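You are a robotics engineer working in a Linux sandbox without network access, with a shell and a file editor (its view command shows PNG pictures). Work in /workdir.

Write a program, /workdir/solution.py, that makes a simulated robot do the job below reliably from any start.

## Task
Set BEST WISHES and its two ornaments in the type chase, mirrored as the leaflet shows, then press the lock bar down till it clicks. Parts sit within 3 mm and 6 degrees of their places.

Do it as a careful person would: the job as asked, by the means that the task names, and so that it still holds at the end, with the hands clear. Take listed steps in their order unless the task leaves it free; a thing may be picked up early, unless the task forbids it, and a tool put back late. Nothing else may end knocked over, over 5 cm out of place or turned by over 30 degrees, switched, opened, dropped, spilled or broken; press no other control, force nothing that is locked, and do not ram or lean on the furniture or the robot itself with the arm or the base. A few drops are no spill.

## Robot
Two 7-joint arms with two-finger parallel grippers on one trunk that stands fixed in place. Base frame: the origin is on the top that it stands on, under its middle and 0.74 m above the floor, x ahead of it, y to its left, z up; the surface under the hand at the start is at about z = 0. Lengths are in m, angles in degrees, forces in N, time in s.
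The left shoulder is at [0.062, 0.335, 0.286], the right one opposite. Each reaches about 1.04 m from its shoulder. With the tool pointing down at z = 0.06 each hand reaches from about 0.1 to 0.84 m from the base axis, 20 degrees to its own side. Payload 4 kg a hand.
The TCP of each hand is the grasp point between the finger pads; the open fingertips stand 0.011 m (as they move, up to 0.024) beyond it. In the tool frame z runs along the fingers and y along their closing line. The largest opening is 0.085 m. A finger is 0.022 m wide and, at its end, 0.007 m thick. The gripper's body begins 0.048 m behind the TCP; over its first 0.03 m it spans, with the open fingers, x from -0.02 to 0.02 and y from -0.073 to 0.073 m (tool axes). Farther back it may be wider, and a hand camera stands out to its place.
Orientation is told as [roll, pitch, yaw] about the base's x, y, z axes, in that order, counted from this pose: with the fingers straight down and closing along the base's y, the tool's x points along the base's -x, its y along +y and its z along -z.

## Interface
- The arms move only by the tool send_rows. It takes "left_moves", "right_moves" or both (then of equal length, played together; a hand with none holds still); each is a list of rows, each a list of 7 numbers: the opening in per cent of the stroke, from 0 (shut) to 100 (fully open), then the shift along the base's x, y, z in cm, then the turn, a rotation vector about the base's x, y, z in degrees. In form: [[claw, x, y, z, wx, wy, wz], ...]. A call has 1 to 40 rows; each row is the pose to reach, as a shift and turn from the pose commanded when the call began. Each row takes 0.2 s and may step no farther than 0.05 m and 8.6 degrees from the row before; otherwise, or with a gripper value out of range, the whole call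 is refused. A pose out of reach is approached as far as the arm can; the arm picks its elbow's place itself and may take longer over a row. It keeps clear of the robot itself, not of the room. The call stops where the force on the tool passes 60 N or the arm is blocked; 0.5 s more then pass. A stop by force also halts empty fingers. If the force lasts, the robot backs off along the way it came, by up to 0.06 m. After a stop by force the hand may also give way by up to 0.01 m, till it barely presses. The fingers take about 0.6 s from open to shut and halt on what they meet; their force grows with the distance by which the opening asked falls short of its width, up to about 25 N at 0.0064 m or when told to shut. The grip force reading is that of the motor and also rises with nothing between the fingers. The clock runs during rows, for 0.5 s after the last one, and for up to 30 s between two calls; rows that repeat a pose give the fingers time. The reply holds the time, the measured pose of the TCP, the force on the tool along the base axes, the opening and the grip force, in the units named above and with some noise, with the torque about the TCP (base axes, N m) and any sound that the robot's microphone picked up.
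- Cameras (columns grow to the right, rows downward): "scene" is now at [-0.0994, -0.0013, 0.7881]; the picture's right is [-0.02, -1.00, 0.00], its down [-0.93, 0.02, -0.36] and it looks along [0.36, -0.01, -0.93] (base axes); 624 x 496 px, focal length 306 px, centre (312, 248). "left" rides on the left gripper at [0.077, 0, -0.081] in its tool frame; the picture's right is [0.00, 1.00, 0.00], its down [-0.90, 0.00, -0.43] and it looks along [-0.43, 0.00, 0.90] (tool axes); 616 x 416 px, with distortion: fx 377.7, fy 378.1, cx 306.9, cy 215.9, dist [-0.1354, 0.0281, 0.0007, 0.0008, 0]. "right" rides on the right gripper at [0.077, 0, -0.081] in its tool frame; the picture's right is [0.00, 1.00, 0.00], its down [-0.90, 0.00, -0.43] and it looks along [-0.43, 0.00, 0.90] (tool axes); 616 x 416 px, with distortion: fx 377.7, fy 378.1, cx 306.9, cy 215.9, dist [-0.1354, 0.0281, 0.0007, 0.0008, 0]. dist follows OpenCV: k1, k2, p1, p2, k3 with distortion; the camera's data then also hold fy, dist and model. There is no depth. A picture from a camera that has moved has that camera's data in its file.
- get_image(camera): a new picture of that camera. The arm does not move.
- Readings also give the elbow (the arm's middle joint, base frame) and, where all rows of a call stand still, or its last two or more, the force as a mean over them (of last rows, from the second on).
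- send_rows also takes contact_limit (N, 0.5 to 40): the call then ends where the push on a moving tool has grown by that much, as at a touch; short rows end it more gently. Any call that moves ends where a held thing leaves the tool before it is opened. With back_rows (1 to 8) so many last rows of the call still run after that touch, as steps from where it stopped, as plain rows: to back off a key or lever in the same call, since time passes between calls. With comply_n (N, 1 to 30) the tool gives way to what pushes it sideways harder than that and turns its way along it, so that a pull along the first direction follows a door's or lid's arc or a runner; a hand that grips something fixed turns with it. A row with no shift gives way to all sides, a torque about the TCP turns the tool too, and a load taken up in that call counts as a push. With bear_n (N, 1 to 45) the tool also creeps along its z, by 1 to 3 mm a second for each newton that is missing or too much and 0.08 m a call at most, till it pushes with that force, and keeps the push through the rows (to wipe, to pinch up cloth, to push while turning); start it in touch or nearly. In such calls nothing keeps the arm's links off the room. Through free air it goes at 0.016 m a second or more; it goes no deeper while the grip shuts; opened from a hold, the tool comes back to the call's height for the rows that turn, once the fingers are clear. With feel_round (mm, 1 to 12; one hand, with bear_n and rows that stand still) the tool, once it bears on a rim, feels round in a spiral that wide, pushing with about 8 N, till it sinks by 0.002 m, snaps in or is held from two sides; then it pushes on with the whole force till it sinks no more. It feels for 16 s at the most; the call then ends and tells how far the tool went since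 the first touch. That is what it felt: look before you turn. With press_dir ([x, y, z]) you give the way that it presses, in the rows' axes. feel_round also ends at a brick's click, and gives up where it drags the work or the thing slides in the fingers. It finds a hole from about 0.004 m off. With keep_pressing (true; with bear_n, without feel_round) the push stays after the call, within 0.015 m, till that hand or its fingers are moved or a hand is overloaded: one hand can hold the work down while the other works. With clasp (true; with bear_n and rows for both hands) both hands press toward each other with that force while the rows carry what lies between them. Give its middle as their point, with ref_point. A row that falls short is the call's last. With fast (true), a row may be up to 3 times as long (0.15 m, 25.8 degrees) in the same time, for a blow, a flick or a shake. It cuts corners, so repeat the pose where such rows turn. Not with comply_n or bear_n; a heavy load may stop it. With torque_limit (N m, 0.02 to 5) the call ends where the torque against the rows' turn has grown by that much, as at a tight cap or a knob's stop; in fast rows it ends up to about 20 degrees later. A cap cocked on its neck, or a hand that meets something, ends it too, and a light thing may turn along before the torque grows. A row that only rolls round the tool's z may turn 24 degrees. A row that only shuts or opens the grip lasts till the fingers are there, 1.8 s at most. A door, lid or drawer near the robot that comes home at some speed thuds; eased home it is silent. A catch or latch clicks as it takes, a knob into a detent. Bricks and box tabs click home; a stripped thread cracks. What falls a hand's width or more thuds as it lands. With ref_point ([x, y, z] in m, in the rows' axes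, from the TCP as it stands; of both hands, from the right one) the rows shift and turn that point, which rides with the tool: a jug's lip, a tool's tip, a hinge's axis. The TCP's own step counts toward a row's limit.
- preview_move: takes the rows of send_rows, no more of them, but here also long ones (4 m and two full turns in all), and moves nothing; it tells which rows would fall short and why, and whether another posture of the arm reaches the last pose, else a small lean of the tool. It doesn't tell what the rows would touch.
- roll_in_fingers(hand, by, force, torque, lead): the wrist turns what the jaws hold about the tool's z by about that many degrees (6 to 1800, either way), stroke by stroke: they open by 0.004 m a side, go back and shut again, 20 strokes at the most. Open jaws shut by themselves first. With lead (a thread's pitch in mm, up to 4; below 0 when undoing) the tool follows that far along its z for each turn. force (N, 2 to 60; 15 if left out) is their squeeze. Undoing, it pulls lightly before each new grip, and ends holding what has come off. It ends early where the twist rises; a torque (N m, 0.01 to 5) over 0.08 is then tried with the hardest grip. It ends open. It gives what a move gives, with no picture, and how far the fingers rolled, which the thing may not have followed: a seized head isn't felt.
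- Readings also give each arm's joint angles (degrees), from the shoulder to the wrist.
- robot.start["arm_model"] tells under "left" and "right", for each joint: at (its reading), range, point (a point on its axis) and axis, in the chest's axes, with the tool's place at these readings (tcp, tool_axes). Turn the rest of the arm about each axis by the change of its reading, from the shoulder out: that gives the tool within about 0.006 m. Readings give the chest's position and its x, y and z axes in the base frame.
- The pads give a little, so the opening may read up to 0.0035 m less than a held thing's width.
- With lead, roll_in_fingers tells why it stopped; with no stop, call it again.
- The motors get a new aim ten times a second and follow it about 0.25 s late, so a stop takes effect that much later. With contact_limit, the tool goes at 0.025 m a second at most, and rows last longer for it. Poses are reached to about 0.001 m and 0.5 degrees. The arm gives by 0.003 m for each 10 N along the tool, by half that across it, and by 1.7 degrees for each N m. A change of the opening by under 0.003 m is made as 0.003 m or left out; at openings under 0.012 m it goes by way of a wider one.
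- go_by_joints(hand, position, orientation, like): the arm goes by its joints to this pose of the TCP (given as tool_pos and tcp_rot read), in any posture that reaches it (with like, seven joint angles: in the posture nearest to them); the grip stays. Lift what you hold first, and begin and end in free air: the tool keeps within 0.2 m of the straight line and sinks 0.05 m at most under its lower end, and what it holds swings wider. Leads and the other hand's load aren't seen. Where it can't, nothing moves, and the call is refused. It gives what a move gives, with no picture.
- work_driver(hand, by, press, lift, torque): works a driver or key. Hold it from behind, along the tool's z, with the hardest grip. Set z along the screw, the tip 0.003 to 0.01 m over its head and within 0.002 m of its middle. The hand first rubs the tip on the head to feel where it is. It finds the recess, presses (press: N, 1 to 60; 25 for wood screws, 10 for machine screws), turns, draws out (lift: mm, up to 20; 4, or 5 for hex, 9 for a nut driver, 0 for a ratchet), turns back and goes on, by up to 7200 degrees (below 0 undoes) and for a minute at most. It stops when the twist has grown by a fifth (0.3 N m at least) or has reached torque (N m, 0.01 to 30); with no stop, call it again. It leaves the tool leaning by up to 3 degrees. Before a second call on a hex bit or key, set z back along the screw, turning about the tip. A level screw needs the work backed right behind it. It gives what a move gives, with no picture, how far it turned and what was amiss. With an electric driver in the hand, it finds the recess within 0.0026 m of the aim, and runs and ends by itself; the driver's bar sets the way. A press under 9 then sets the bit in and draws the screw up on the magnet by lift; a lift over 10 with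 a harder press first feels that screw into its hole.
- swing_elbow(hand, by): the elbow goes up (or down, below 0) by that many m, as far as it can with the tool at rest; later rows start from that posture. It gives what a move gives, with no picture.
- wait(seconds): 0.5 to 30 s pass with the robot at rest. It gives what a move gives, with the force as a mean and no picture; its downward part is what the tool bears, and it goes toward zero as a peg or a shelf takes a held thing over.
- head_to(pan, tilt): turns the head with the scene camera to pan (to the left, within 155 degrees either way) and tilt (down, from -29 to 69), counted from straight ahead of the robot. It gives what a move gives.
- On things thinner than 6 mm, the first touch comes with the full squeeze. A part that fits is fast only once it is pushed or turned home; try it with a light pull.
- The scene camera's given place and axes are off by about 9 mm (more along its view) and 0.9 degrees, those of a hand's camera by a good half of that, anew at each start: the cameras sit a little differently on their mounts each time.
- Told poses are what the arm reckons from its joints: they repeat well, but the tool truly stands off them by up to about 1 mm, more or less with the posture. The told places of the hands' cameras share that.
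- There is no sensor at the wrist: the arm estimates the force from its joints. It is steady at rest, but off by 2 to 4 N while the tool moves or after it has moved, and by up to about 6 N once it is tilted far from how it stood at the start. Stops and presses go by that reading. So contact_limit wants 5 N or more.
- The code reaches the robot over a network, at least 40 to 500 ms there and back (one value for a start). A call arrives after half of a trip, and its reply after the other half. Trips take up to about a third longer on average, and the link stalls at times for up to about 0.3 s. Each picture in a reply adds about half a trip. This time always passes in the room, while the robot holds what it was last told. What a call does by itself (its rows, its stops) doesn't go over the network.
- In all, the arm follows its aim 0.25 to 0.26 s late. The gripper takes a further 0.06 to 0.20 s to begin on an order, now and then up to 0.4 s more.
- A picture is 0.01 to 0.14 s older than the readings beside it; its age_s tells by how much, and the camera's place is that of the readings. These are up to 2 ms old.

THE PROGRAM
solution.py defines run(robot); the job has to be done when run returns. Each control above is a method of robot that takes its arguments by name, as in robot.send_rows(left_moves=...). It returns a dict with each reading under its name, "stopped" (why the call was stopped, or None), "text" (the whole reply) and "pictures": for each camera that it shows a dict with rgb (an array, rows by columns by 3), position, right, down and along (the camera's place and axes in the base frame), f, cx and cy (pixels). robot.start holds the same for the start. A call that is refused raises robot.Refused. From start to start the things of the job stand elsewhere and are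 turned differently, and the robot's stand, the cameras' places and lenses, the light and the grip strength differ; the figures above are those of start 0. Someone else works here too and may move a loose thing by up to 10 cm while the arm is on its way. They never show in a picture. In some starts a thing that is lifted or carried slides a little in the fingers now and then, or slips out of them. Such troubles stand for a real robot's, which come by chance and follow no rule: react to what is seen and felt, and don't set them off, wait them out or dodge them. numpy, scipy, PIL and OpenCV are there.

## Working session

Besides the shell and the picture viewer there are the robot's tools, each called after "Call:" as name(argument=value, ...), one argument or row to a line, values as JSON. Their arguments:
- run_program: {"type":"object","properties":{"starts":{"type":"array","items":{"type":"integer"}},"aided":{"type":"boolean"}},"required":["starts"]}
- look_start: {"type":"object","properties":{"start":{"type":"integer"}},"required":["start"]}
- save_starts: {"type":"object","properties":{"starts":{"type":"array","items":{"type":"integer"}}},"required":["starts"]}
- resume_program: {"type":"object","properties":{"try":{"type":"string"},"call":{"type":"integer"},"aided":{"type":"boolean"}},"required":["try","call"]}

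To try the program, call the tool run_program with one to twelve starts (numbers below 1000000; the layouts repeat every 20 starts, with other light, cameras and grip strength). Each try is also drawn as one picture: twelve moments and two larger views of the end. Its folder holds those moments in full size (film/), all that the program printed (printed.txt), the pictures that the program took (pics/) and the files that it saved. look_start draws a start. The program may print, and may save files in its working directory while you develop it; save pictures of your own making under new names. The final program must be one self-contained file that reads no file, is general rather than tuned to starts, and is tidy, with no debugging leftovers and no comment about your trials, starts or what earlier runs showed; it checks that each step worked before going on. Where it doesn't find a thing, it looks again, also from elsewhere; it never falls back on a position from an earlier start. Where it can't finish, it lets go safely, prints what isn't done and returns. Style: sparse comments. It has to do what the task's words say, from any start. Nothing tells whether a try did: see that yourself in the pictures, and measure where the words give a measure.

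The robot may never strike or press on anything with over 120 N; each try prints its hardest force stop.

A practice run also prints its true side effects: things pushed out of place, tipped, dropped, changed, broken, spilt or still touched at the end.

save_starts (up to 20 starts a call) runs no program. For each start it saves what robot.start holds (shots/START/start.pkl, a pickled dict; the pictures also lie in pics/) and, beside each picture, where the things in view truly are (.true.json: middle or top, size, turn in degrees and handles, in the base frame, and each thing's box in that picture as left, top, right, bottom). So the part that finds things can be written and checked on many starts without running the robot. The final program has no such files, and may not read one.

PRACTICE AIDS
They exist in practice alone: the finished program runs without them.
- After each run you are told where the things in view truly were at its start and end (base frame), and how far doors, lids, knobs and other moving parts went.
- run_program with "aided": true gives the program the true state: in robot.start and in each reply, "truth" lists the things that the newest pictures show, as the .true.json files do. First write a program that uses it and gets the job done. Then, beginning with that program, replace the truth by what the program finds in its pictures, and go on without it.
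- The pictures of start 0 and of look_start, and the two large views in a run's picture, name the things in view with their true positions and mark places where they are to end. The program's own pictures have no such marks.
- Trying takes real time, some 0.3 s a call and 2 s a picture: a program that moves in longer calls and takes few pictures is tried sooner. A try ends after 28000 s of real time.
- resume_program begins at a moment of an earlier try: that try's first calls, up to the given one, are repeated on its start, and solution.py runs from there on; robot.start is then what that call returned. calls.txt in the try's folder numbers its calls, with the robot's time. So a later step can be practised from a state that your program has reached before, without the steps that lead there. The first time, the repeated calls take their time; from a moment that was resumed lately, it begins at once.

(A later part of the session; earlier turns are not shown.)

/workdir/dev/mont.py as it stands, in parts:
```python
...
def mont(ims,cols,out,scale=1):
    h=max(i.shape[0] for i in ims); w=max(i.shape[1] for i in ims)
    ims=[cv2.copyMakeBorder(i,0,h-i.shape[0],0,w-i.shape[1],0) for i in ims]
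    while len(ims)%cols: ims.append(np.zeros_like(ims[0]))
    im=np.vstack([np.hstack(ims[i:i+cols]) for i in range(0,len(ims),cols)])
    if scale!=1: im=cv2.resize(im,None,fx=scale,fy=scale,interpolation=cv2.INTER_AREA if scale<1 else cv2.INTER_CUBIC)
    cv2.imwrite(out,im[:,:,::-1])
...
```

View /workdir/pics/o.png

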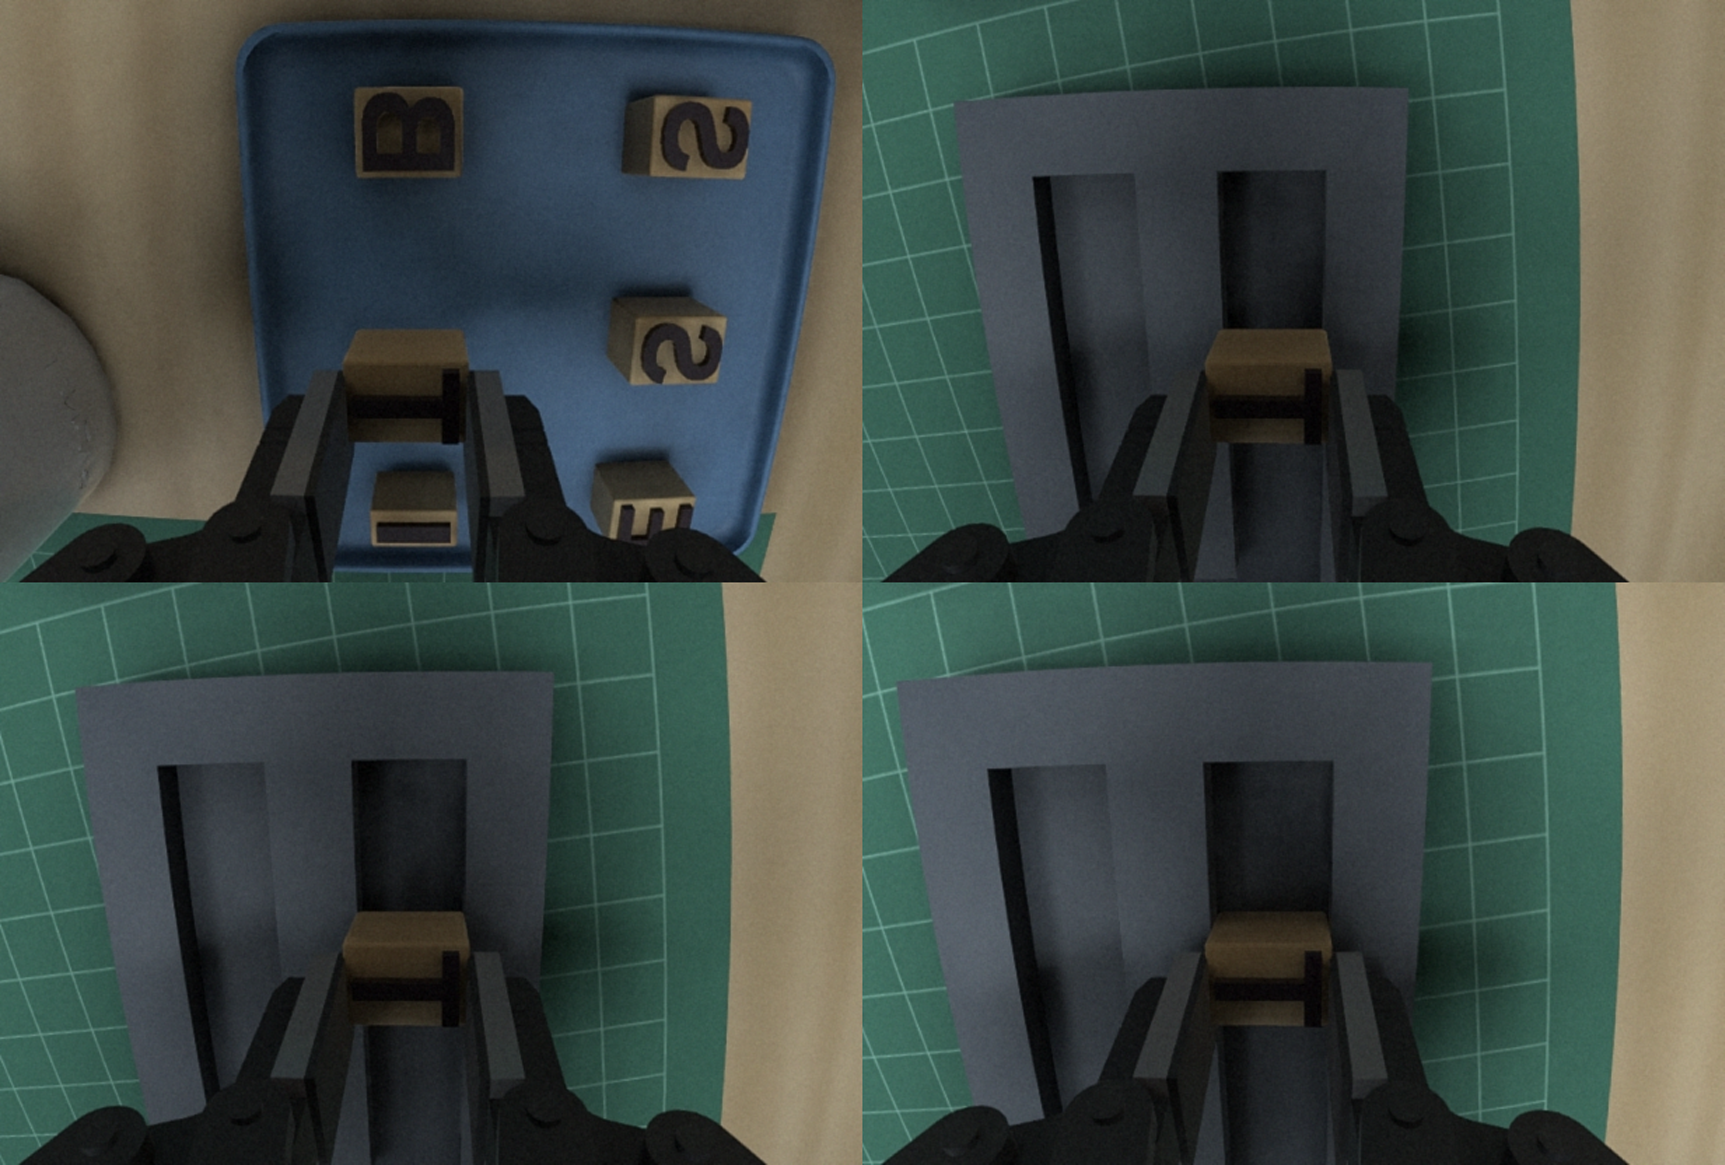

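```bash
cd /workdir; cat > dev/mot.py <<'EOF'
import numpy as np, cv2, pickle
from scipy.spatial.transform import Rotation as Rot
np.set_printoptions(precision=2,suppress=True,linewidth=200)
FLIP=np.diag([-1.,1,-1])
def pose(xyz=(0,0,0),yaw=0.):
    T=np.eye(4); T[:3,:3]=Rot.from_euler('z',yaw,degrees=True).as_matrix(); T[:3,3]=xyz; return T
def tool(side,xyz,lean):
    s,c=np.sin(np.radians(lean)),np.cos(np.radians(lean))
    z=np.array([-s,0,-c]); x=side*np.array([c,0,-s])
    T=np.eye(4); T[:3,:3]=np.c_[x,np.cross(z,x),z]; T[:3,3]=xyz; return T
class Arm:
    def __init__(s, robot, name):
        s.robot,s.name=robot,name; s.side=1 if name=='left' else -1
        s.r=robot.start; s.claw=100
        s.M=robot.start['arm_model'][name]; s.chest=np.array(robot.start['chest position'])
    @property
    def T(s):
        T=np.eye(4); T[:3,:3]=Rot.from_euler('xyz',s.r[s.name+'_tcp_rot'],degrees=True).as_matrix()@FLIP; T[:3,3]=s.r[s.name+'_tool_pos']; return T
    def joints(s,q):
        M=s.M;R=np.eye(3);t=np.zeros(3)
        for p,a,q0,qi in zip(M['point'],M['axis'],M['at'],q):
            p=np.array(p);a=np.array(a)/np.linalg.norm(a)
            Rj=Rot.from_rotvec(a*np.radians(qi-q0)).as_matrix()
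            t=R@(p-Rj@p)+t;R=R@Rj
        p=R@np.array(M['tcp'])+t+s.chest; R=Rot.from_matrix(R@np.array(M['tool_axes']).T@FLIP)
        s.r=s.robot.go_by_joints(hand=s.name,position=p.tolist(),orientation=R.as_euler('xyz',degrees=True).tolist(),like=[float(x) for x in q])
    def err(s,T):
        return T[:3,3]-s.T[:3,3], Rot.from_matrix(T[:3,:3]@s.T[:3,:3].T).as_rotvec(degrees=True)
    def send(s,rows,**kw):
        s.r=s.robot.send_rows(**{s.name+'_moves':[[float(s.claw),*(np.array(d)*100).tolist(),*np.array(w,float).tolist()] for d,w in rows]},**kw)
    def move(s,T,claw=None,step=0.04,hold=1,**kw):
        if claw is not None: s.claw=claw
        d,w=s.err(T)
        n=int(max(1,np.ceil(np.linalg.norm(d)/step),np.ceil(np.linalg.norm(w)/8)))
        s.send([(d*k/n,w*k/n) for k in range(1,n+1)]+[(d,w)]*hold,**kw)
    def rel(s,d,w=(0,0,0),**kw):
        T=s.T; T[:3,3]+=d; T[:3,:3]=Rot.from_rotvec(w,degrees=True).as_matrix()@T[:3,:3]; s.move(T,**kw)
    def show(a,name,T=None):
        r=a.r
        e='' if T is None else 'err %s %s'%(-a.err(T)[0]*1000,-a.err(T)[1])
        print(name,r['time'],e,r[a.name+'_tool_pos'],'q',np.round(r[a.name+'_joint angles']).astype(int),'F',r[a.name+'_wrist_force'],'w',r[a.name+'_gripper_width'],r[a.name+'_grasp_force'],
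              [l[:150] for l in r['text'].split('\n') if not l.startswith(('left_','right_','chest','head','time','left joints','right joints'))])
PARK=[-10,-10,0,60,0,90,90.]
READY=[60,28,0,82,0,70,30]
EOF
cat dev/mot.py > solution.py; cat >> solution.py <<'EOF'

def run(robot):
    truth=robot.start['truth']
    def P(t): return pose([t['centre'][0],t['centre'][1],t['foot_top_z'][0]],t['yaw'])
    C=P([t for t in truth if t['name']=='type chase'][0])
    L, R = Arm(robot,'left'), Arm(robot,'right')
    shots = []
    def shot(a, name):
        r = robot.get_image(camera=a.name); r['read']=a.r['text']; r['T']=a.T; r['w']=a.r[a.name+'_gripper_width']
        shots.append((name, r))
    T=L.T; T[:3,3]=[0.33,T[1,3],0.36]; L.move(T)
    L.joints(PARK); R.joints(PARK)
    for A,ys in ((R,(0.08,0.22,0.36)),(L,(-0.06,-0.20,-0.34))):
        A.joints(READY)
        for y in ys:
            T=pose([0.26,y+A.side*0.05,0.17],-90)@tool(A.side,[0,0,0],-A.side*18); A.move(T); A.show('survey',T); shot(A,'survey')
        for yaw,z,lean in ((0,0.14,0),(A.side*-70,0.11,0),(A.side*70,0.11,0),(0,0.08,10)):
            T=pose(C[:3,3],-90+yaw)@tool(A.side,[0,0,z],lean); A.move(T); A.show('cal',T); shot(A,'cal')
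        parts=[t for t in truth if ('block' in t['name'] or 'bar' in t['name']) and t['centre'][1]*A.side<0]
        parts.sort(key=lambda t:abs(t['centre'][1]))
        for t in parts:
            T=P(t)@tool(A.side,[0,0,0.075 if 'bar' in t['name'] else 0.068],0 if A is R else -5); A.move(T,claw=55 if 'block' in t['name'] else 80); A.show(t['name'],T); shot(A,t['name'])
        A.rel([0,0,0.08],claw=100)
        A.joints(READY); A.joints(PARK)
    pickle.dump((truth,shots), open('shots.pkl','wb'))
EOF
```

```text
(no output)
```

Call:
run_program(
  starts=[0,2,3,5,8,9],
  aided=true,
)

```text
start 0: the program ran to its end; ended at 103 s after 65 calls; force stops 0; side effects: none; picture: runs/006_start0/film.png
truly, at the start (base frame, m): type chase middle [0.217, 0.145, 0.01], turned -98.0 degrees; heart ornament block middle [0.275, -0.125, 0.016], turned -90.0 degrees; letter t block middle [0.205, 0.357, 0.016], turned -90.0 degrees; letter s block middle [0.205, -0.23, 0.016], turned -90.0 degrees; letter e block middle [0.275, 0.303, 0.016], turned -90.0 degrees; letter b block middle [0.205, 0.411, 0.016], turned -90.0 degrees; daisy ornament block middle [0.275, -0.18, 0.016], turned -90.0 degrees; letter s block middle [0.275, 0.357, 0.016], turned -90.0 degrees; letter e block middle [0.275, -0.23, 0.016], turned -90.0 degrees; letter h block middle [0.205, -0.125, 0.016], turned -90.0 degrees; letter s block middle [0.275, 0.411, 0.016], turned -90.0 degrees; letter i block middle [0.205, 0.303, 0.016], turned -90.0 degrees; letter w block middle [0.205, -0.18, 0.016], turned -90.0 degrees; lock bar middle [0.24, -0.274, 0.02], turned -90.0 degrees; type leaflet middle [0.515, 0.066, 0.133], turned -98.0 degrees; linen tub middle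 [0.35, -0.47, 0.035], turned -90.0 degrees
truly, at the end (base frame, m): type chase middle [0.217, 0.145, 0.01], turned -98.0 degrees; heart ornament block middle [0.275, -0.125, 0.016], turned -90.0 degrees; letter t block middle [0.205, 0.357, 0.016], turned -90.0 degrees; letter s block middle [0.205, -0.23, 0.016], turned -90.0 degrees; letter e block middle [0.275, 0.303, 0.016], turned -90.0 degrees; letter b block middle [0.205, 0.411, 0.016], turned -90.0 degrees; daisy ornament block middle [0.275, -0.18, 0.016], turned -90.0 degrees; letter s block middle [0.275, 0.357, 0.016], turned -90.0 degrees; letter e block middle [0.275, -0.23, 0.016], turned -90.0 degrees; letter h block middle [0.205, -0.125, 0.016], turned -90.0 degrees; letter s block middle [0.275, 0.411, 0.016], turned -90.0 degrees; letter i block middle [0.205, 0.303, 0.016], turned -90.0 degrees; letter w block middle [0.205, -0.18, 0.016], turned -90.0 degrees; lock bar middle [0.24, -0.274, 0.02], turned -90.0 degrees
] F [2.8, -0.2, 0.5] w 0.0471 0.0 ['right hand out of reach, approached as far as the arm can: row 2 (row 2: joint 4 at its end (1 is at the shoulder); short by 0.028 m and 0.0 degrees)']
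letter s block 49.9 err [-24.6 -34.6  -0.2] [ 0.5 -0.  -0.1] [0.2504, 0.3764, 0.0718] q [75 82  3  1 -3 96 15] F [2.0, -0.7, 2.0] w 0.0471 0.0 ['right hand out of reach, approached as far as the arm can: row 1 (row 1: joint 4 at its end (1 is at the shoulder); short by 0.02 m and 0.0 degrees)']
survey 66.1 err [0.9 0.3 0.3] [ 0.   0.  -0.2] [0.2609, -0.0097, 0.1703] q [ 40  15 -12 123 -16  30  52] F [1.3, -1.1, -1.4] w 0.0853 0.1 []
survey 68.1 err [-0.6  0.  -1. ] [ 0.1 -0.  -0.2] [0.2594, -0.15, 0.169] q [ 57  27  -8 102  -8  35  33] F [-0.1, -0.4, -1.3] w 0.0853 0.1 []
survey 69.9 err [-0.2  0.   0.7] [-0.3   0.09  0.27] [0.2598, -0.29, 0.1707] q [67 41 -3 75 -6 47 24] F [-1.4, -0.6, 0.0] w 0.0853 0.1 []
cal 73.2 err [-0.   0.2 -0.2] [ 0.1  0.1 -0.1] [0.217, 0.1452, 0.1398] q [ 49   8  -1 136   0  36  41] F [0.7, 0.2, -2.5] w 0.0853 0.2 []
cal 76.1 err [ 0.2 -0.2  0.1] [-0.09 -0.03 -0.1 ] [0.2172, 0.1448, 0.1101] q [ 39  13 -12 138   6  28 104] F [-0.2, 1.2, -0.2] w 0.0853 0.0 []
cal 80.8 err [ 0.7  0.2 -0.1] [0.13 0.06 0.1 ] [0.2177, 0.1452, 0.1099] q [ 68  13  22 139 -10  29 -18] F [-0.4, 0.7, -1.8] w 0.0853 0.0 []
cal 83.8 err [-0.6  0.2 -0.3] [-0.  -0.  -0.1] [0.2164, 0.1452, 0.0797] q [ 62  23   6 134   6  31  29] F [0.4, -1.0, -0.3] w 0.0853 0.1 []
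heart ornament block 86.4 err [ 0.8 -0.7  0.5] [0.1  0.2  0.18] [0.2758, -0.1257, 0.0725] q [63 39 -1 98 -3 39 29] F [-0.4, 0.6, -1.4] w 0.0471 0.1 []
letter h block 87.9 err [-0.6  0.7 -0. ] [-0.1  -0.2  -0.18] [0.2044, -0.1243, 0.072] q [ 71  37   0 104  -2  34  21] F [0.0, -0.8, -0.1] w 0.0471 0.1 []
daisy ornament block 89.7 err [ 0.1 -0.  -0.1] [-0.   0.  -0.1] [0.2751, -0.18, 0.0719] q [66 44  0 87 -3 44 27] F [-0.3, -1.2, -1.0] w 0.0471 0.1 []
letter w block 91.2 err [-0.  -0.4  0.1] [-0.1  -0.1   0.01] [0.205, -0.1804, 0.0721] q [74 42  1 93 -3 41 19] F [0.0, -0.2, -0.2] w 0.0471 0.1 []
letter s block 92.7 err [-0.1 -0.  -0.4] [ 0.   -0.1   0.01] [0.2049, -0.23, 0.0716] q [75 47  1 82 -3 47 17] F [0.6, 0.5, -1.1] w 0.0471 0.1 []
letter e block 94.2 err [0.3 0.7 0.1] [-0.    0.3   0.37] [0.2753, -0.2293, 0.0721] q [68 49  0 76 -3 50 24] F [-0.1, 0.1, -0.4] w 0.0471 0.2 []
lock bar 95.9 err [-0.9 -0.9  0.2] [-0.   -0.2  -0.18] [0.2391, -0.2749, 0.0792] q [74 52  2 68 -4 56 20] F [1.2, -0.5, -1.5] w 0.0685 0.0 []

start 2: the program ran to its end; ended at 107 s after 65 calls; force stops 0; side effects: none; picture: runs/006_start2/film.png
truly, at the start (base frame, m): type chase middle [0.233, 0.049, 0.01], turned -104.0 degrees; heart ornament block middle [0.275, -0.225, 0.016], turned -90.0 degrees; letter t block middle [0.205, 0.257, 0.016], turned -90.0 degrees; letter s block middle [0.205, -0.33, 0.016], turned -90.0 degrees; letter e block middle [0.275, 0.203, 0.016], turned -90.0 degrees; letter b block middle [0.205, 0.311, 0.016], turned -90.0 degrees; daisy ornament block middle [0.275, -0.28, 0.016], turned -90.0 degrees; letter s block middle [0.275, 0.257, 0.016], turned -90.0 degrees; letter e block middle [0.275, -0.33, 0.016], turned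 -90.0 degrees; letter h block middle [0.205, -0.225, 0.016], turned -90.0 degrees; letter s block middle [0.275, 0.311, 0.016], turned -90.0 degrees; letter i block middle [0.205, 0.203, 0.016], turned -90.0 degrees; letter w block middle [0.205, -0.28, 0.016], turned -90.0 degrees; lock bar middle [0.24, -0.374, 0.02], turned -90.0 degrees; type leaflet middle [0.496, -0.028, 0.133], turned -85.0 degrees; linen tub middle [0.35, -0.57, 0.035], turned -90.0 degrees
truly, at the end (base frame, m): type chase middle [0.233, 0.049, 0.01], turned -104.0 degrees; heart ornament block middle [0.275, -0.225, 0.016], turned -90.0 degrees; letter t block middle [0.205, 0.257, 0.016], turned -90.0 degrees; letter s block middle [0.205, -0.33, 0.016], turned -90.0 degrees; letter e block middle [0.275, 0.203, 0.016], turned -90.0 degrees; letter b block middle [0.205, 0.311, 0.016], turned -90.0 degrees; daisy ornament block middle [0.275, -0.28, 0.016], turned -90.0 degrees; letter s block middle [0.275, 0.257, 0.016], turned -90.0 degrees; letter e block middle [0.275, -0.33, 0.016], turned -90.0 degrees; letter h block middle [0.205, -0.225, 0.016], turned -90.0 degrees; letter s block middle [0.275, 0.311, 0.016], turned -90.0 degrees; letter i block middle [0.205, 0.203, 0.016], turned -90.0 degrees; letter w block middle [0.205, -0.28, 0.016], turned -90.0 degrees; lock bar middle [0.24, -0.374, 0.02], turned -90.0 degrees
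0.0711] q [77 53  1 68 -1 60 15] F [-1.1, 0.9, 0.5] w 0.0473 0.0 []
letter s block 48.6 err [0.9 0.4 0.9] [-0.3  0.1 -0. ] [0.2759, 0.2574, 0.0729] q [70 55  1 61 -1 63 21] F [-2.5, 1.8, 1.1] w 0.0473 0.1 []
letter b block 50.5 err [-0.2 -0.5 -0.8] [ 0.3 -0.  -0.2] [0.2048, 0.3105, 0.0712] q [78 60  3 52 -3 68 14] F [-1.3, 1.1, -0.1] w 0.0473 0.0 []
letter s block 52.1 err [-0.4  0.4  0.4] [ 0.2 -0.1 -0.1] [0.2746, 0.3114, 0.0724] q [72 63  2 44 -2 72 20] F [-2.3, 2.3, -0.4] w 0.0473 0.0 []
survey 66.2 err [ 0.4 -0.1  0.4] [-0.1   0.19 -0.06] [0.2604, -0.0101, 0.1704] q [ 41  14 -11 123 -18  30  53] F [0.1, 0.9, 1.9] w 0.0851 0.1 []
survey 68.2 err [-0.4 -0.5 -0.7] [ 0.1   0.29 -0.09] [0.2596, -0.1505, 0.1693] q [ 58  27  -7 102  -9  36  34] F [2.2, 1.2, 0.6] w 0.0851 0.1 []
survey 70.3 err [-0.1  0.6  0.3] [-0.   -0.19 -0.14] [0.2599, -0.2894, 0.1703] q [67 41 -4 75 -5 47 24] F [-1.3, 1.9, 0.8] w 0.0851 0.1 []
cal 73.3 err [-0.   0.2  0.4] [-0.3  0.1 -0. ] [0.233, 0.0492, 0.1404] q [ 57  17  -1 122   0  40  32] F [-0.5, 1.4, -0.2] w 0.0851 0.0 []
cal 76.4 err [ 0.4  0.2 -0.6] [-0.18 -0.38 -0.  ] [0.2334, 0.0492, 0.1094] q [ 45  22 -17 124  12  35  89] F [-0.7, 1.3, 1.2] w 0.0851 0.0 []
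cal 81.3 err [ 0.4 -0.3 -0.1] [-0.13 -0.06 -0.  ] [0.2334, 0.0487, 0.1099] q [ 75  22  22 125 -14  36 -24] F [-0.8, 1.8, 0.4] w 0.0851 0.0 []
cal 84.4 err [-0.4 -0.  -0.2] [ 0.   -0.1   0.08] [0.2326, 0.049, 0.0798] q [ 66  30   5 118   4  41  25] F [-1.4, -0.4, 1.7] w 0.0851 0.1 []
heart ornament block 87.1 err [ 0.2 -0.2  0.4] [-0.   0.  -0.1] [0.2752, -0.2252, 0.0724] q [68 48  0 77 -3 50 24] F [-0.4, 0.8, 1.3] w 0.0473 0.0 []
letter h block 88.8 err [-0.4 -0.1  0.2] [-0.1  -0.1  -0.09] [0.2046, -0.2251, 0.0722] q [75 46  1 83 -2 46 17] F [-0.2, 1.5, 0.7] w 0.0473 0.1 []
daisy ornament block 90.7 err [0.2 0.2 0.2] [ 0.3   0.1  -0.01] [0.2752, -0.2798, 0.0722] q [70 55  0 63 -2 58 21] F [-1.9, 1.2, 1.3] w 0.0473 0.0 []
letter w block 92.3 err [0.1 0.5 0.1] [-0.3 -0.   0.2] [0.2051, -0.2795, 0.0721] q [77 52  2 70 -3 53 16] F [-0.9, -0.7, 1.0] w 0.0473 0.0 []
letter s block 94.1 err [-0.5 -0.5 -0.7] [0.2  0.1  0.19] [0.2045, -0.3305, 0.0713] q [78 59  2 54 -3 62 14] F [0.6, 2.1, 1.6] w 0.0473 0.0 []
letter e block 95.7 err [ 0.1  0.1 -0.1] [ 0.1   0.1  -0.01] [0.2751, -0.3299, 0.0719] q [72 62  1 47 -3 66 20] F [0.9, 2.2, 2.6] w 0.0473 0.0 []
lock bar 97.4 err [0.1 0.3 0.4] [-0.  0. -0.] [0.2401, -0.3737, 0.0794] q [75 68  2 32 -3 75 16] F [0.1, 0.9, -0.1] w 0.0683 0.1 []

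start 3: the program ran to its end; ended at 96 s after 65 calls; force stops 0; side effects: none; picture: runs/006_start3/film.png
truly, at the start (base frame, m): type chase middle [0.233, 0.084, 0.01], turned -62.0 degrees; heart ornament block middle [0.275, -0.175, 0.016], turned -90.0 degrees; letter t block middle [0.205, 0.307, 0.016], turned -90.0 degrees; letter s block middle [0.205, -0.28, 0.016], turned -90.0 degrees; letter e block middle [0.275, 0.253, 0.016], turned -90.0 degrees; letter b block middle [0.205, 0.361, 0.016], turned -90.0 degrees; daisy ornament block middle [0.275, -0.23, 0.016], turned -90.0 degrees; letter s block middle [0.275, 0.307, 0.016], turned -90.0 degrees; letter e block middle [0.275, -0.28, 0.016], turned -90.0 degrees; letter h block middle [0.205, -0.175, 0.016], turned -90.0 degrees; letter s block middle [0.275, 0.361, 0.016], turned -90.0 degrees; letter i block middle [0.205, 0.253, 0.016], turned -90.0 degrees; letter w block middle [0.205, -0.23, 0.016], turned -90.0 degrees; lock bar middle [0.24, -0.324, 0.02], turned -90.0 degrees; type leaflet middle [0.505, 0.005, 0.133], turned -90.0 degrees; cream napkin middle [0.313, -0.531, 0.028], its own corners [[0.417, -0.483, 0.015], [0.416, -0.555, 0.005], [0.216, -0.599, 0.049], [0.282, -0.457, 0.005]], 28% lying open
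truly, at the end (base frame, m): type chase middle [0.233, 0.084, 0.01], turned -62.0 degrees; heart ornament block middle [0.275, -0.175, 0.016], turned -90.0 degrees; letter t block middle [0.205, 0.307, 0.016], turned -90.0 degrees; letter s block middle [0.205, -0.28, 0.016], turned -90.0 degrees; letter e block middle [0.275, 0.253, 0.016], turned -90.0 degrees; letter b block middle [0.205, 0.361, 0.016], turned -90.0 degrees; daisy ornament block middle [0.275, -0.23, 0.016], turned -90.0 degrees; letter s block middle [0.275, 0.307, 0.016], turned -90.0 degrees; letter e block middle [0.275, -0.28, 0.016], turned -90.0 degrees; letter h block middle [0.205, -0.175, 0.016], turned -90.0 degrees; letter s block middle [0.275, 0.361, 0.016], turned -90.0 degrees; letter i block middle [0.205, 0.253, 0.016], turned -90.0 degrees; letter w block middle [0.205, -0.23, 0.016], turned -90.0 degrees; lock bar middle [0.24, -0.324, 0.02], turned -90.0 degrees
0719] q [78 60  1 52 -1 68 13] F [0.3, -0.9, 0.4] w 0.0472 0.1 []
letter s block 42.8 err [-0.  -0.  -0.3] [-0.2  0.4 -0. ] [0.275, 0.307, 0.0717] q [71 63  1 45 -1 73 19] F [-0.5, -0.7, 1.3] w 0.0472 0.0 []
letter b block 44.3 err [-0.  -0.3 -0.5] [ 0.2 -0.1  0.1] [0.205, 0.3607, 0.0715] q [78 70  1 30 -1 80 12] F [-0.9, -1.3, 0.3] w 0.0472 0.1 []
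letter s block 45.6 err [0.3 0.1 0.7] [0.2 0.1 0. ] [0.2753, 0.3611, 0.0727] q [73 76  1 15 -1 89 18] F [-0.4, -1.2, 1.6] w 0.0472 0.0 []
survey 61.4 err [ 0.2 -0.2 -0.2] [ 0.1   0.1  -0.03] [0.2602, -0.0102, 0.1698] q [ 41  15 -11 122 -17  30  52] F [-0.7, -1.1, 1.1] w 0.0852 0.1 []
survey 63.1 err [-0.3 -0.3 -0.8] [ 0.3   0.19 -0.06] [0.2597, -0.1503, 0.1692] q [ 57  27  -7 102  -8  36  33] F [-0.6, -2.0, 2.1] w 0.0852 0.1 []
survey 64.8 err [-0.5  0.3  0.5] [-0.2  -0.19 -0.14] [0.2595, -0.2897, 0.1705] q [68 41 -3 75 -6 47 24] F [0.6, -0.8, 1.1] w 0.0852 0.1 []
cal 67.7 err [0.6 0.5 0.1] [-0.2 -0.1  0.1] [0.2336, 0.0845, 0.1401] q [ 55  14   0 127   0  39  36] F [0.4, -1.2, 0.4] w 0.0852 0.0 []
cal 70.4 err [-0.5 -0.7  0.7] [ 0.26 -0.12  0.2 ] [0.2325, 0.0833, 0.1107] q [ 41  20 -17 129  11  33  93] F [-1.3, -0.6, 1.3] w 0.0852 0.0 []
cal 74.9 err [ 0.6 -0.   0. ] [ 0.13  0.06 -0.2 ] [0.2336, 0.084, 0.11] q [ 72  19  21 130 -12  33 -21] F [-0.3, 0.6, 0.9] w 0.0852 0.0 []
cal 77.6 err [-0.1 -0.  -0.2] [-0.  -0.  -0.1] [0.2329, 0.084, 0.0798] q [ 64  27   5 124   5  38  27] F [-2.0, -1.0, -0.7] w 0.0852 0.0 []
heart ornament block 79.9 err [-0.2 -0.6 -0.7] [-0.    0.1   0.19] [0.2748, -0.1756, 0.0713] q [66 44  0 88 -3 44 26] F [-0.4, -0.9, 0.8] w 0.0472 0.1 []
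letter h block 81.2 err [0.2 1.  0.3] [-0.1 -0.   0.2] [0.2052, -0.174, 0.0723] q [73 41  1 94 -3 40 19] F [-0.2, -0.2, 1.1] w 0.0472 0.1 []
daisy ornament block 82.7 err [ 0.7 -0.2  0.3] [-0.   0.  -0.3] [0.2757, -0.2302, 0.0723] q [68 49  0 76 -2 50 24] F [-0.3, -0.7, 0.0] w 0.0472 0.0 []
letter w block 84.0 err [-0.8 -0.6 -0. ] [-0.   -0.1  -0.09] [0.2042, -0.2306, 0.072] q [75 47  0 82 -2 47 17] F [-0.6, -0.2, 0.7] w 0.0472 0.0 []
letter s block 85.3 err [-0.6  0.4 -0.5] [ 0.1 -0.  -0.1] [0.2044, -0.2796, 0.0715] q [76 52  0 69 -2 54 15] F [0.3, -0.4, 0.2] w 0.0472 0.1 []
letter e block 86.6 err [1.  0.3 0.3] [-0.    0.1   0.39] [0.276, -0.2797, 0.0723] q [70 55  1 63 -3 58 22] F [-1.2, -1.6, 0.9] w 0.0472 0.1 []
lock bar 87.9 err [-0.2  0.1 -0.2] [ 0.1 -0.  -0. ] [0.2398, -0.3239, 0.0788] q [74 59  1 53 -3 64 17] F [-1.1, -1.6, 0.2] w 0.0684 0.1 []

start 5: the program ran to its end; ended at 128 s after 65 calls; force stops 0; side effects: none; picture: runs/006_start5/film.png
truly, at the start (base frame, m): type chase middle [0.226, 0.163, 0.01], turned -90.0 degrees; heart ornament block middle [0.275, -0.125, 0.016], turned -90.0 degrees; letter t block middle [0.205, 0.357, 0.016], turned -90.0 degrees; letter s block middle [0.205, -0.23, 0.016], turned -90.0 degrees; letter e block middle [0.275, 0.303, 0.016], turned -90.0 degrees; letter b block middle [0.205, 0.411, 0.016], turned -90.0 degrees; daisy ornament block middle [0.275, -0.18, 0.016], turned -90.0 degrees; letter s block middle [0.275, 0.357, 0.016], turned -90.0 degrees; letter e block middle [0.275, -0.23, 0.016], turned -90.0 degrees; letter h block middle [0.205, -0.125, 0.016], turned -90.0 degrees; letter s block middle [0.275, 0.411, 0.016], turned -90.0 degrees; letter i block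 middle [0.205, 0.303, 0.016], turned -90.0 degrees; letter w block middle [0.205, -0.18, 0.016], turned -90.0 degrees; lock bar middle [0.24, -0.274, 0.02], turned -90.0 degrees; type leaflet middle [0.521, 0.067, 0.133], turned -83.0 degrees; linen tub middle [0.35, -0.47, 0.035], turned -90.0 degrees
truly, at the end (base frame, m): type chase middle [0.226, 0.163, 0.01], turned -90.0 degrees; heart ornament block middle [0.275, -0.125, 0.016], turned -90.0 degrees; letter t block middle [0.205, 0.357, 0.016], turned -90.0 degrees; letter s block middle [0.205, -0.23, 0.016], turned -90.0 degrees; letter e block middle [0.275, 0.303, 0.016], turned -90.0 degrees; letter b block middle [0.205, 0.411, 0.016], turned -90.0 degrees; daisy ornament block middle [0.275, -0.18, 0.016], turned -90.0 degrees; letter s block middle [0.275, 0.357, 0.016], turned -90.0 degrees; letter e block middle [0.275, -0.23, 0.016], turned -90.0 degrees; letter h block middle [0.205, -0.125, 0.016], turned -90.0 degrees; letter s block middle [0.275, 0.411, 0.016], turned -90.0 degrees; letter i block middle [0.205, 0.303, 0.016], turned -90.0 degrees; letter w block middle [0.205, -0.18, 0.016], turned -90.0 degrees; lock bar middle [0.24, -0.274, 0.02], turned -90.0 degrees
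right hand out of reach, approached as far as the arm can: row 2 (row 2: joint 4 at its end (1 is at the shoulder); short by 0.027 m and 0.0 degrees)']
letter s block 60.4 err [-25.4 -34.4   0.1] [ 0.5 -0.1 -0. ] [0.2496, 0.3766, 0.0721] q [75 82  4  1 -4 96 15] F [-0.4, -0.3, -1.0] w 0.0471 0.0 ['right hand out of reach, approached as far as the arm can: row 1 (row 1: joint 4 at its end (1 is at the shoulder); short by 0.02 m and 0.0 degrees)']
survey 78.3 err [1.4 0.6 0.4] [ 0.1   0.1  -0.03] [0.2614, -0.0094, 0.1704] q [ 41  15 -11 122 -17  30  52] F [-0.9, -1.0, -0.4] w 0.0851 0.0 []
survey 81.0 err [-0.3 -0.4 -0.6] [-0.   -0.19 -0.14] [0.2597, -0.1504, 0.1694] q [ 57  27  -7 102  -8  35  33] F [-0.8, -1.5, -1.4] w 0.0851 0.0 []
survey 83.6 err [-0.2 -0.1 -0. ] [-0.   -0.1  -0.07] [0.2598, -0.2901, 0.17] q [68 42 -3 74 -6 47 24] F [-0.2, -1.3, -0.7] w 0.0851 0.1 []
cal 88.2 err [-0.4  0.1  0.6] [-0.   0.1  0.1] [0.2256, 0.1631, 0.1406] q [ 46   7   1 137   0  36  46] F [0.4, -0.9, 0.4] w 0.0851 0.1 []
cal 92.0 err [ 0.1  0.5 -0.6] [0.09 0.03 0.2 ] [0.2261, 0.1635, 0.1094] q [ 34  13 -13 140   6  28 108] F [-0.4, -0.5, 0.5] w 0.0851 0.0 []
cal 97.7 err [-0.1 -0.5  0. ] [-0.09  0.03 -0.  ] [0.2259, 0.1625, 0.11] q [ 64  12  23 141 -10  28 -13] F [0.6, -0.2, 0.3] w 0.0851 0.1 []
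cal 101.5 err [ 0.6 -0.2  0.1] [-0.1  -0.1  -0.12] [0.2266, 0.1628, 0.0801] q [ 58  22   6 136   8  30  31] F [0.4, -1.0, -0.3] w 0.0851 0.1 []
heart ornament block 105.1 err [-0.   0.1  0.2] [ 0.2  -0.3  -0.07] [0.275, -0.1249, 0.0722] q [63 39  0 98 -3 38 29] F [-0.9, -0.9, -0.2] w 0.0471 0.0 []
letter h block 107.3 err [-0.1  0.5  0.3] [ 0.2   0.2  -0.02] [0.2049, -0.1245, 0.0723] q [ 71  37   0 104  -3  35  22] F [0.7, -0.9, 0.2] w 0.0471 0.0 []
daisy ornament block 109.9 err [-0.2 -0.3  0.2] [-0.2   0.3  -0.03] [0.2748, -0.1803, 0.0722] q [65 44 -1 87 -3 44 26] F [-1.0, 0.0, -0.4] w 0.0471 0.0 []
letter w block 112.3 err [-0.2 -0.4 -0.3] [-0.3  -0.3   0.03] [0.2048, -0.1804, 0.0717] q [74 42  2 93 -4 40 20] F [0.2, -1.3, -0.8] w 0.0471 0.1 []
letter s block 114.6 err [ 0.1 -0.2 -0.1] [ 0.2  -0.3   0.03] [0.2051, -0.2302, 0.0719] q [76 47  2 82 -3 47 18] F [-0.4, -0.6, -1.6] w 0.0471 0.0 []
letter e block 117.0 err [ 0.2  0.7 -0.4] [0.1  0.3  0.07] [0.2752, -0.2293, 0.0716] q [68 49  0 76 -3 50 24] F [-0.4, -1.8, -0.5] w 0.0471 0.0 []
lock bar 119.4 err [-0.3  0.2 -0.2] [ 0.   -0.1   0.01] [0.2397, -0.2738, 0.0788] q [73 52  1 68 -3 55 19] F [-0.4, -0.1, -1.0] w 0.0684 0.0 []

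start 8: the program ran to its end; ended at 95 s after 65 calls; force stops 0; side effects: none; picture: runs/006_start8/film.png
truly, at the start (base frame, m): type chase middle [0.205, 0.155, 0.01], turned -98.0 degrees; heart ornament block middle [0.275, -0.125, 0.016], turned -90.0 degrees; letter t block middle [0.206, 0.356, 0.016], turned -93.0 degrees; letter s block middle [0.205, -0.23, 0.016], turned -90.0 degrees; letter e block middle [0.274, 0.299, 0.016], turned -93.0 degrees; letter b block middle [0.209, 0.41, 0.016], turned -93.0 degrees; daisy ornament block middle [0.275, -0.18, 0.016], turned -90.0 degrees; letter s block middle [0.276, 0.353, 0.016], turned -93.0 degrees; letter e block middle [0.275, -0.23, 0.016], turned -90.0 degrees; letter h block middle [0.205, -0.125, 0.016], turned -90.0 degrees; letter s block middle [0.279, 0.407, 0.016], turned -93.0 degrees; letter i block middle [0.204, 0.303, 0.016], turned -93.0 degrees; letter w block middle [0.205, -0.18, 0.016], turned -90.0 degrees; lock bar middle [0.24, -0.274, 0.02], turned -90.0 degrees; type leaflet middle [0.501, 0.041, 0.133], turned -90.0 degrees; linen tub middle [0.35, -0.47, 0.035], turned -90.0 degrees
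truly, at the end (base frame, m): type chase middle [0.205, 0.155, 0.01], turned -98.0 degrees; heart ornament block middle [0.275, -0.125, 0.016], turned -90.0 degrees; letter t block middle [0.206, 0.356, 0.016], turned -93.0 degrees; letter s block middle [0.205, -0.23, 0.016], turned -90.0 degrees; letter e block middle [0.274, 0.299, 0.016], turned -93.0 degrees; letter b block middle [0.209, 0.41, 0.016], turned -93.0 degrees; daisy ornament block middle [0.275, -0.18, 0.016], turned -90.0 degrees; letter s block middle [0.276, 0.353, 0.016], turned -93.0 degrees; letter e block middle [0.275, -0.23, 0.016], turned -90.0 degrees; letter h block middle [0.205, -0.125, 0.016], turned -90.0 degrees; letter s block middle [0.279, 0.407, 0.016], turned -93.0 degrees; letter i block middle [0.204, 0.303, 0.016], turned -93.0 degrees; letter w block middle [0.205, -0.18, 0.016], turned -90.0 degrees; lock bar middle [0.24, -0.274, 0.02], turned -90.0 degrees
.2, 1.5, -0.1] w 0.0473 0.2 ['right hand out of reach, approached as far as the arm can: row 2 (row 2: joint 4 at its end (1 is at the shoulder); short by 0.019 m and 0.0 degrees)']
letter b block 46.0 err [ 26.6 -29.7  -0.6] [ 0.49 -0.13 -0.2 ] [0.2356, 0.3803, 0.0714] q [76 82  3  1 -3 96 11] F [0.1, 0.6, 0.9] w 0.0473 0.1 ['right hand out of reach, approached as far as the arm can: row 1 (row 1: joint 4 at its end (1 is at the shoulder); short by 0.018 m and 0.0 degrees)']
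survey 61.9 err [0.4 0.3 0.7] [-0.1   0.1  -0.43] [0.2604, -0.0097, 0.1707] q [ 40  14 -12 123 -17  30  53] F [2.6, -0.5, 0.6] w 0.0851 0.2 []
survey 63.5 err [-0.4 -0.4 -0.5] [ 0.2  -0.19  0.16] [0.2596, -0.1504, 0.1695] q [ 58  27  -7 102  -8  35  32] F [0.6, -0.4, 0.9] w 0.0851 0.1 []
survey 65.2 err [-0.6  0.3 -0.1] [-0.2   0.38  0.18] [0.2594, -0.2897, 0.1699] q [67 41 -3 75 -7 47 24] F [1.7, -1.7, -1.4] w 0.0851 0.1 []
cal 68.4 err [0.8 0.3 0.5] [-0.1 -0.2 -0.2] [0.2058, 0.1553, 0.1405] q [ 48   6  -2 138   1  36  40] F [1.5, -1.8, -2.3] w 0.0851 0.0 []
cal 71.1 err [-0.4 -0.6  0. ] [-0.15 -0.16 -0.2 ] [0.2046, 0.1544, 0.11] q [ 41  12 -10 141   5  27 104] F [1.4, -0.5, -0.3] w 0.0851 0.1 []
cal 75.5 err [ 0.6  0.2 -0.3] [-0.21  0.29  0.3 ] [0.2056, 0.1552, 0.1097] q [ 67  11  21 142  -9  28 -19] F [1.3, -1.0, -1.0] w 0.0851 0.0 []
cal 78.2 err [0.2 0.2 0.5] [ 0.    0.1  -0.08] [0.2052, 0.1552, 0.0805] q [ 63  22   7 137   6  30  29] F [1.9, -1.1, -2.5] w 0.0851 0.0 []
heart ornament block 80.7 err [-0.5 -0.1 -0. ] [-0.2  -0.3  -0.07] [0.2745, -0.1251, 0.072] q [63 39  0 98 -3 38 29] F [1.4, 1.5, 0.3] w 0.0473 0.1 []
letter h block 82.0 err [-0.   0.2 -0.2] [ 0.2  -0.1   0.01] [0.205, -0.1248, 0.0718] q [ 71  37   0 104  -3  35  21] F [1.2, -2.3, -0.9] w 0.0473 0.0 []
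daisy ornament block 83.5 err [ 0.2 -0.1  0.1] [-0.2   0.4  -0.04] [0.2752, -0.1801, 0.0721] q [65 44 -1 87 -2 44 26] F [0.0, -0.6, 0.3] w 0.0473 0.0 []
letter w block 84.7 err [-0.   0.4 -0.1] [-0.2  -0.1  -0.09] [0.205, -0.1796, 0.0719] q [74 42  1 93 -4 40 20] F [1.4, -1.9, 0.8] w 0.0473 0.0 []
letter s block 86.0 err [-0.3 -0.3 -0.4] [ 0.4 -0.  -0.1] [0.2047, -0.2303, 0.0716] q [76 47  2 81 -3 48 18] F [0.3, -2.1, -2.2] w 0.0473 0.1 []
letter e block 87.2 err [ 0.5  0.1 -0. ] [-0.2  -0.1   0.31] [0.2755, -0.2299, 0.072] q [68 49  0 76 -3 50 24] F [3.5, 0.9, 0.3] w 0.0473 0.1 []
lock bar 88.5 err [-0.4 -0.6 -0.4] [0.2 0.  0.3] [0.2396, -0.2746, 0.0786] q [73 52  1 68 -3 56 19] F [2.3, 0.0, -1.1] w 0.0683 0.2 []

start 9: the program ran to its end; ended at 99 s after 65 calls; force stops 0; side effects: none; picture: runs/006_start9/film.png
truly, at the start (base frame, m): type chase middle [0.205, 0.151, 0.01], turned -72.0 degrees; heart ornament block middle [0.275, -0.125, 0.016], turned -90.0 degrees; letter t block middle [0.205, 0.357, 0.016], turned -90.0 degrees; letter s block middle [0.205, -0.23, 0.016], turned -90.0 degrees; letter e block middle [0.275, 0.303, 0.016], turned -90.0 degrees; letter b block middle [0.205, 0.411, 0.016], turned -90.0 degrees; daisy ornament block middle [0.275, -0.18, 0.016], turned -90.0 degrees; letter s block middle [0.275, 0.357, 0.016], turned -90.0 degrees; letter e block middle [0.275, -0.23, 0.016], turned -90.0 degrees; letter h block middle [0.205, -0.125, 0.016], turned -90.0 degrees; letter s block middle [0.275, 0.411, 0.016], turned -90.0 degrees; letter i block middle [0.205, 0.303, 0.016], turned -90.0 degrees; letter w block middle [0.205, -0.18, 0.016], turned -90.0 degrees; lock bar middle [0.24,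 -0.274, 0.02], turned -90.0 degrees; type leaflet middle [0.493, 0.057, 0.133], turned -89.0 degrees; linen tub middle [0.35, -0.47, 0.035], turned -90.0 degrees
truly, at the end (base frame, m): type chase middle [0.205, 0.151, 0.01], turned -72.0 degrees; heart ornament block middle [0.275, -0.125, 0.016], turned -90.0 degrees; letter t block middle [0.205, 0.357, 0.016], turned -90.0 degrees; letter s block middle [0.205, -0.23, 0.016], turned -90.0 degrees; letter e block middle [0.275, 0.303, 0.016], turned -90.0 degrees; letter b block middle [0.205, 0.411, 0.016], turned -90.0 degrees; daisy ornament block middle [0.275, -0.18, 0.016], turned -90.0 degrees; letter s block middle [0.275, 0.357, 0.016], turned -90.0 degrees; letter e block middle [0.275, -0.23, 0.016], turned -90.0 degrees; letter h block middle [0.205, -0.125, 0.016], turned -90.0 degrees; letter s block middle [0.275, 0.411, 0.016], turned -90.0 degrees; letter i block middle [0.205, 0.303, 0.016], turned -90.0 degrees; letter w block middle [0.205, -0.18, 0.016], turned -90.0 degrees; lock bar middle [0.24, -0.274, 0.02], turned -90.0 degrees
  4  2 -4 96 15] F [0.9, 0.8, 0.1] w 0.0472 0.1 ['right hand out of reach, approached as far as the arm can: row 2 (row 2: joint 4 at its end (1 is at the shoulder); short by 0.029 m and 0.0 degrees)']
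letter s block 44.6 err [-24.  -35.    0.2] [ 0.4 -0.1 -0. ] [0.251, 0.376, 0.0722] q [75 82  4  1 -4 96 15] F [0.9, 1.1, 0.6] w 0.0472 0.0 ['right hand out of reach, approached as far as the arm can: row 1 (row 1: joint 4 at its end (1 is at the shoulder); short by 0.021 m and 0.0 degrees)']
survey 61.0 err [-0.   0.5  0.7] [ 0.1  -0.19 -0.34] [0.26, -0.0095, 0.1707] q [ 41  14 -11 123 -16  30  52] F [-1.8, 0.3, 0.2] w 0.0853 0.1 []
survey 63.0 err [-0.2 -0.2 -0.9] [ 0.2  -0.09  0.13] [0.2598, -0.1502, 0.1691] q [ 58  27  -7 102  -8  35  32] F [-0.7, 0.6, 0.8] w 0.0853 0.0 []
survey 65.1 err [0.2 0.  0.3] [0.1 0.  0.1] [0.2602, -0.29, 0.1703] q [67 42 -3 74 -6 48 24] F [-1.1, 2.5, 0.4] w 0.0853 0.1 []
cal 68.6 err [-0.2 -0.   0.7] [-0.6  0.2 -0. ] [0.2048, 0.151, 0.1407] q [ 49   6  -1 138  -1  36  41] F [-0.3, 2.3, 1.8] w 0.0853 0.1 []
cal 71.6 err [ 0.5  0.1 -0.8] [-0.03 -0.22 -0.1 ] [0.2055, 0.1511, 0.1092] q [ 42  12 -10 141   5  27 104] F [0.4, 3.1, -0.9] w 0.0853 0.0 []
cal 76.4 err [-0.6  0.2 -0.3] [-0.22 -0.03 -0.1 ] [0.2044, 0.1512, 0.1097] q [ 69  12  21 142  -9  28 -20] F [-0.1, 0.6, 1.3] w 0.0853 0.1 []
cal 79.4 err [0.7 0.1 0.5] [0.1  0.1  0.32] [0.2057, 0.1511, 0.0805] q [ 63  22   7 136   6  31  28] F [1.5, -0.1, 0.3] w 0.0853 0.0 []
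heart ornament block 82.2 err [-0.1 -0.6 -0.2] [ 0.2  -0.2   0.02] [0.2749, -0.1256, 0.0718] q [63 39  0 98 -3 38 29] F [-0.4, 2.4, -0.6] w 0.0472 0.0 []
letter h block 83.7 err [-0.5  0.8  0.5] [-0.4  -0.3  -0.07] [0.2045, -0.1242, 0.0725] q [ 71  36   0 104  -3  34  21] F [0.6, 0.4, -0.5] w 0.0472 0.1 []
daisy ornament block 85.5 err [ 0.6 -0.2 -0.2] [ 0.3   0.1  -0.11] [0.2756, -0.1802, 0.0718] q [65 44 -1 87 -2 45 26] F [-1.0, 1.0, 1.1] w 0.0472 0.0 []
letter w block 87.1 err [-0.8 -0.   0.3] [-0.2  0.  -0.1] [0.2042, -0.18, 0.0723] q [73 42  0 93 -2 41 18] F [-1.8, 0.3, 0.6] w 0.0472 0.1 []
letter s block 88.7 err [ 0.1 -0.1 -0.4] [ 0.1   0.2  -0.02] [0.2051, -0.2301, 0.0716] q [75 47  1 82 -3 47 18] F [0.0, 1.9, 0.5] w 0.0472 0.0 []
letter e block 90.2 err [ 1.1 -0.3 -0. ] [-0.   0.   0.4] [0.2761, -0.2303, 0.072] q [68 49  0 76 -3 50 24] F [-0.4, 2.2, 1.7] w 0.0472 0.1 []
lock bar 91.8 err [-0.9  0.3 -0.2] [-0.  0. -0.] [0.2391, -0.2737, 0.0788] q [73 52  1 68 -3 55 19] F [-1.5, 1.5, -0.6] w 0.0684 0.1 []
```

```bash
cd /workdir; cat > dev/data.py <<'EOF'
import sys; sys.path.insert(0,'/workdir/dev')
import pickle
def load(path):
    truth,S=pickle.load(open(path,'rb'))
    out=[]
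    for n,r in S:
        cam,p=list(r['pictures'].items())[0]
        p=dict(p); p.update(name=n,cam=cam,T=r.get('T'),w=r.get('w'),truth=r.get('truth'))
        out.append(p)
    return truth,out
EOF
python3 -c "
import sys; sys.path.insert(0,'dev')
from data import *; from mont import mont
ims=[]
for s in (2,3,5,8,9):
    t,P=load(f'runs/006_start{s}/shots.pkl')
    ims+=[P[i]['rgb'] for i in (1,15,17,26)]
mont(ims,4,'pics/o.png',0.78)
"
```

```text
(no output)
```

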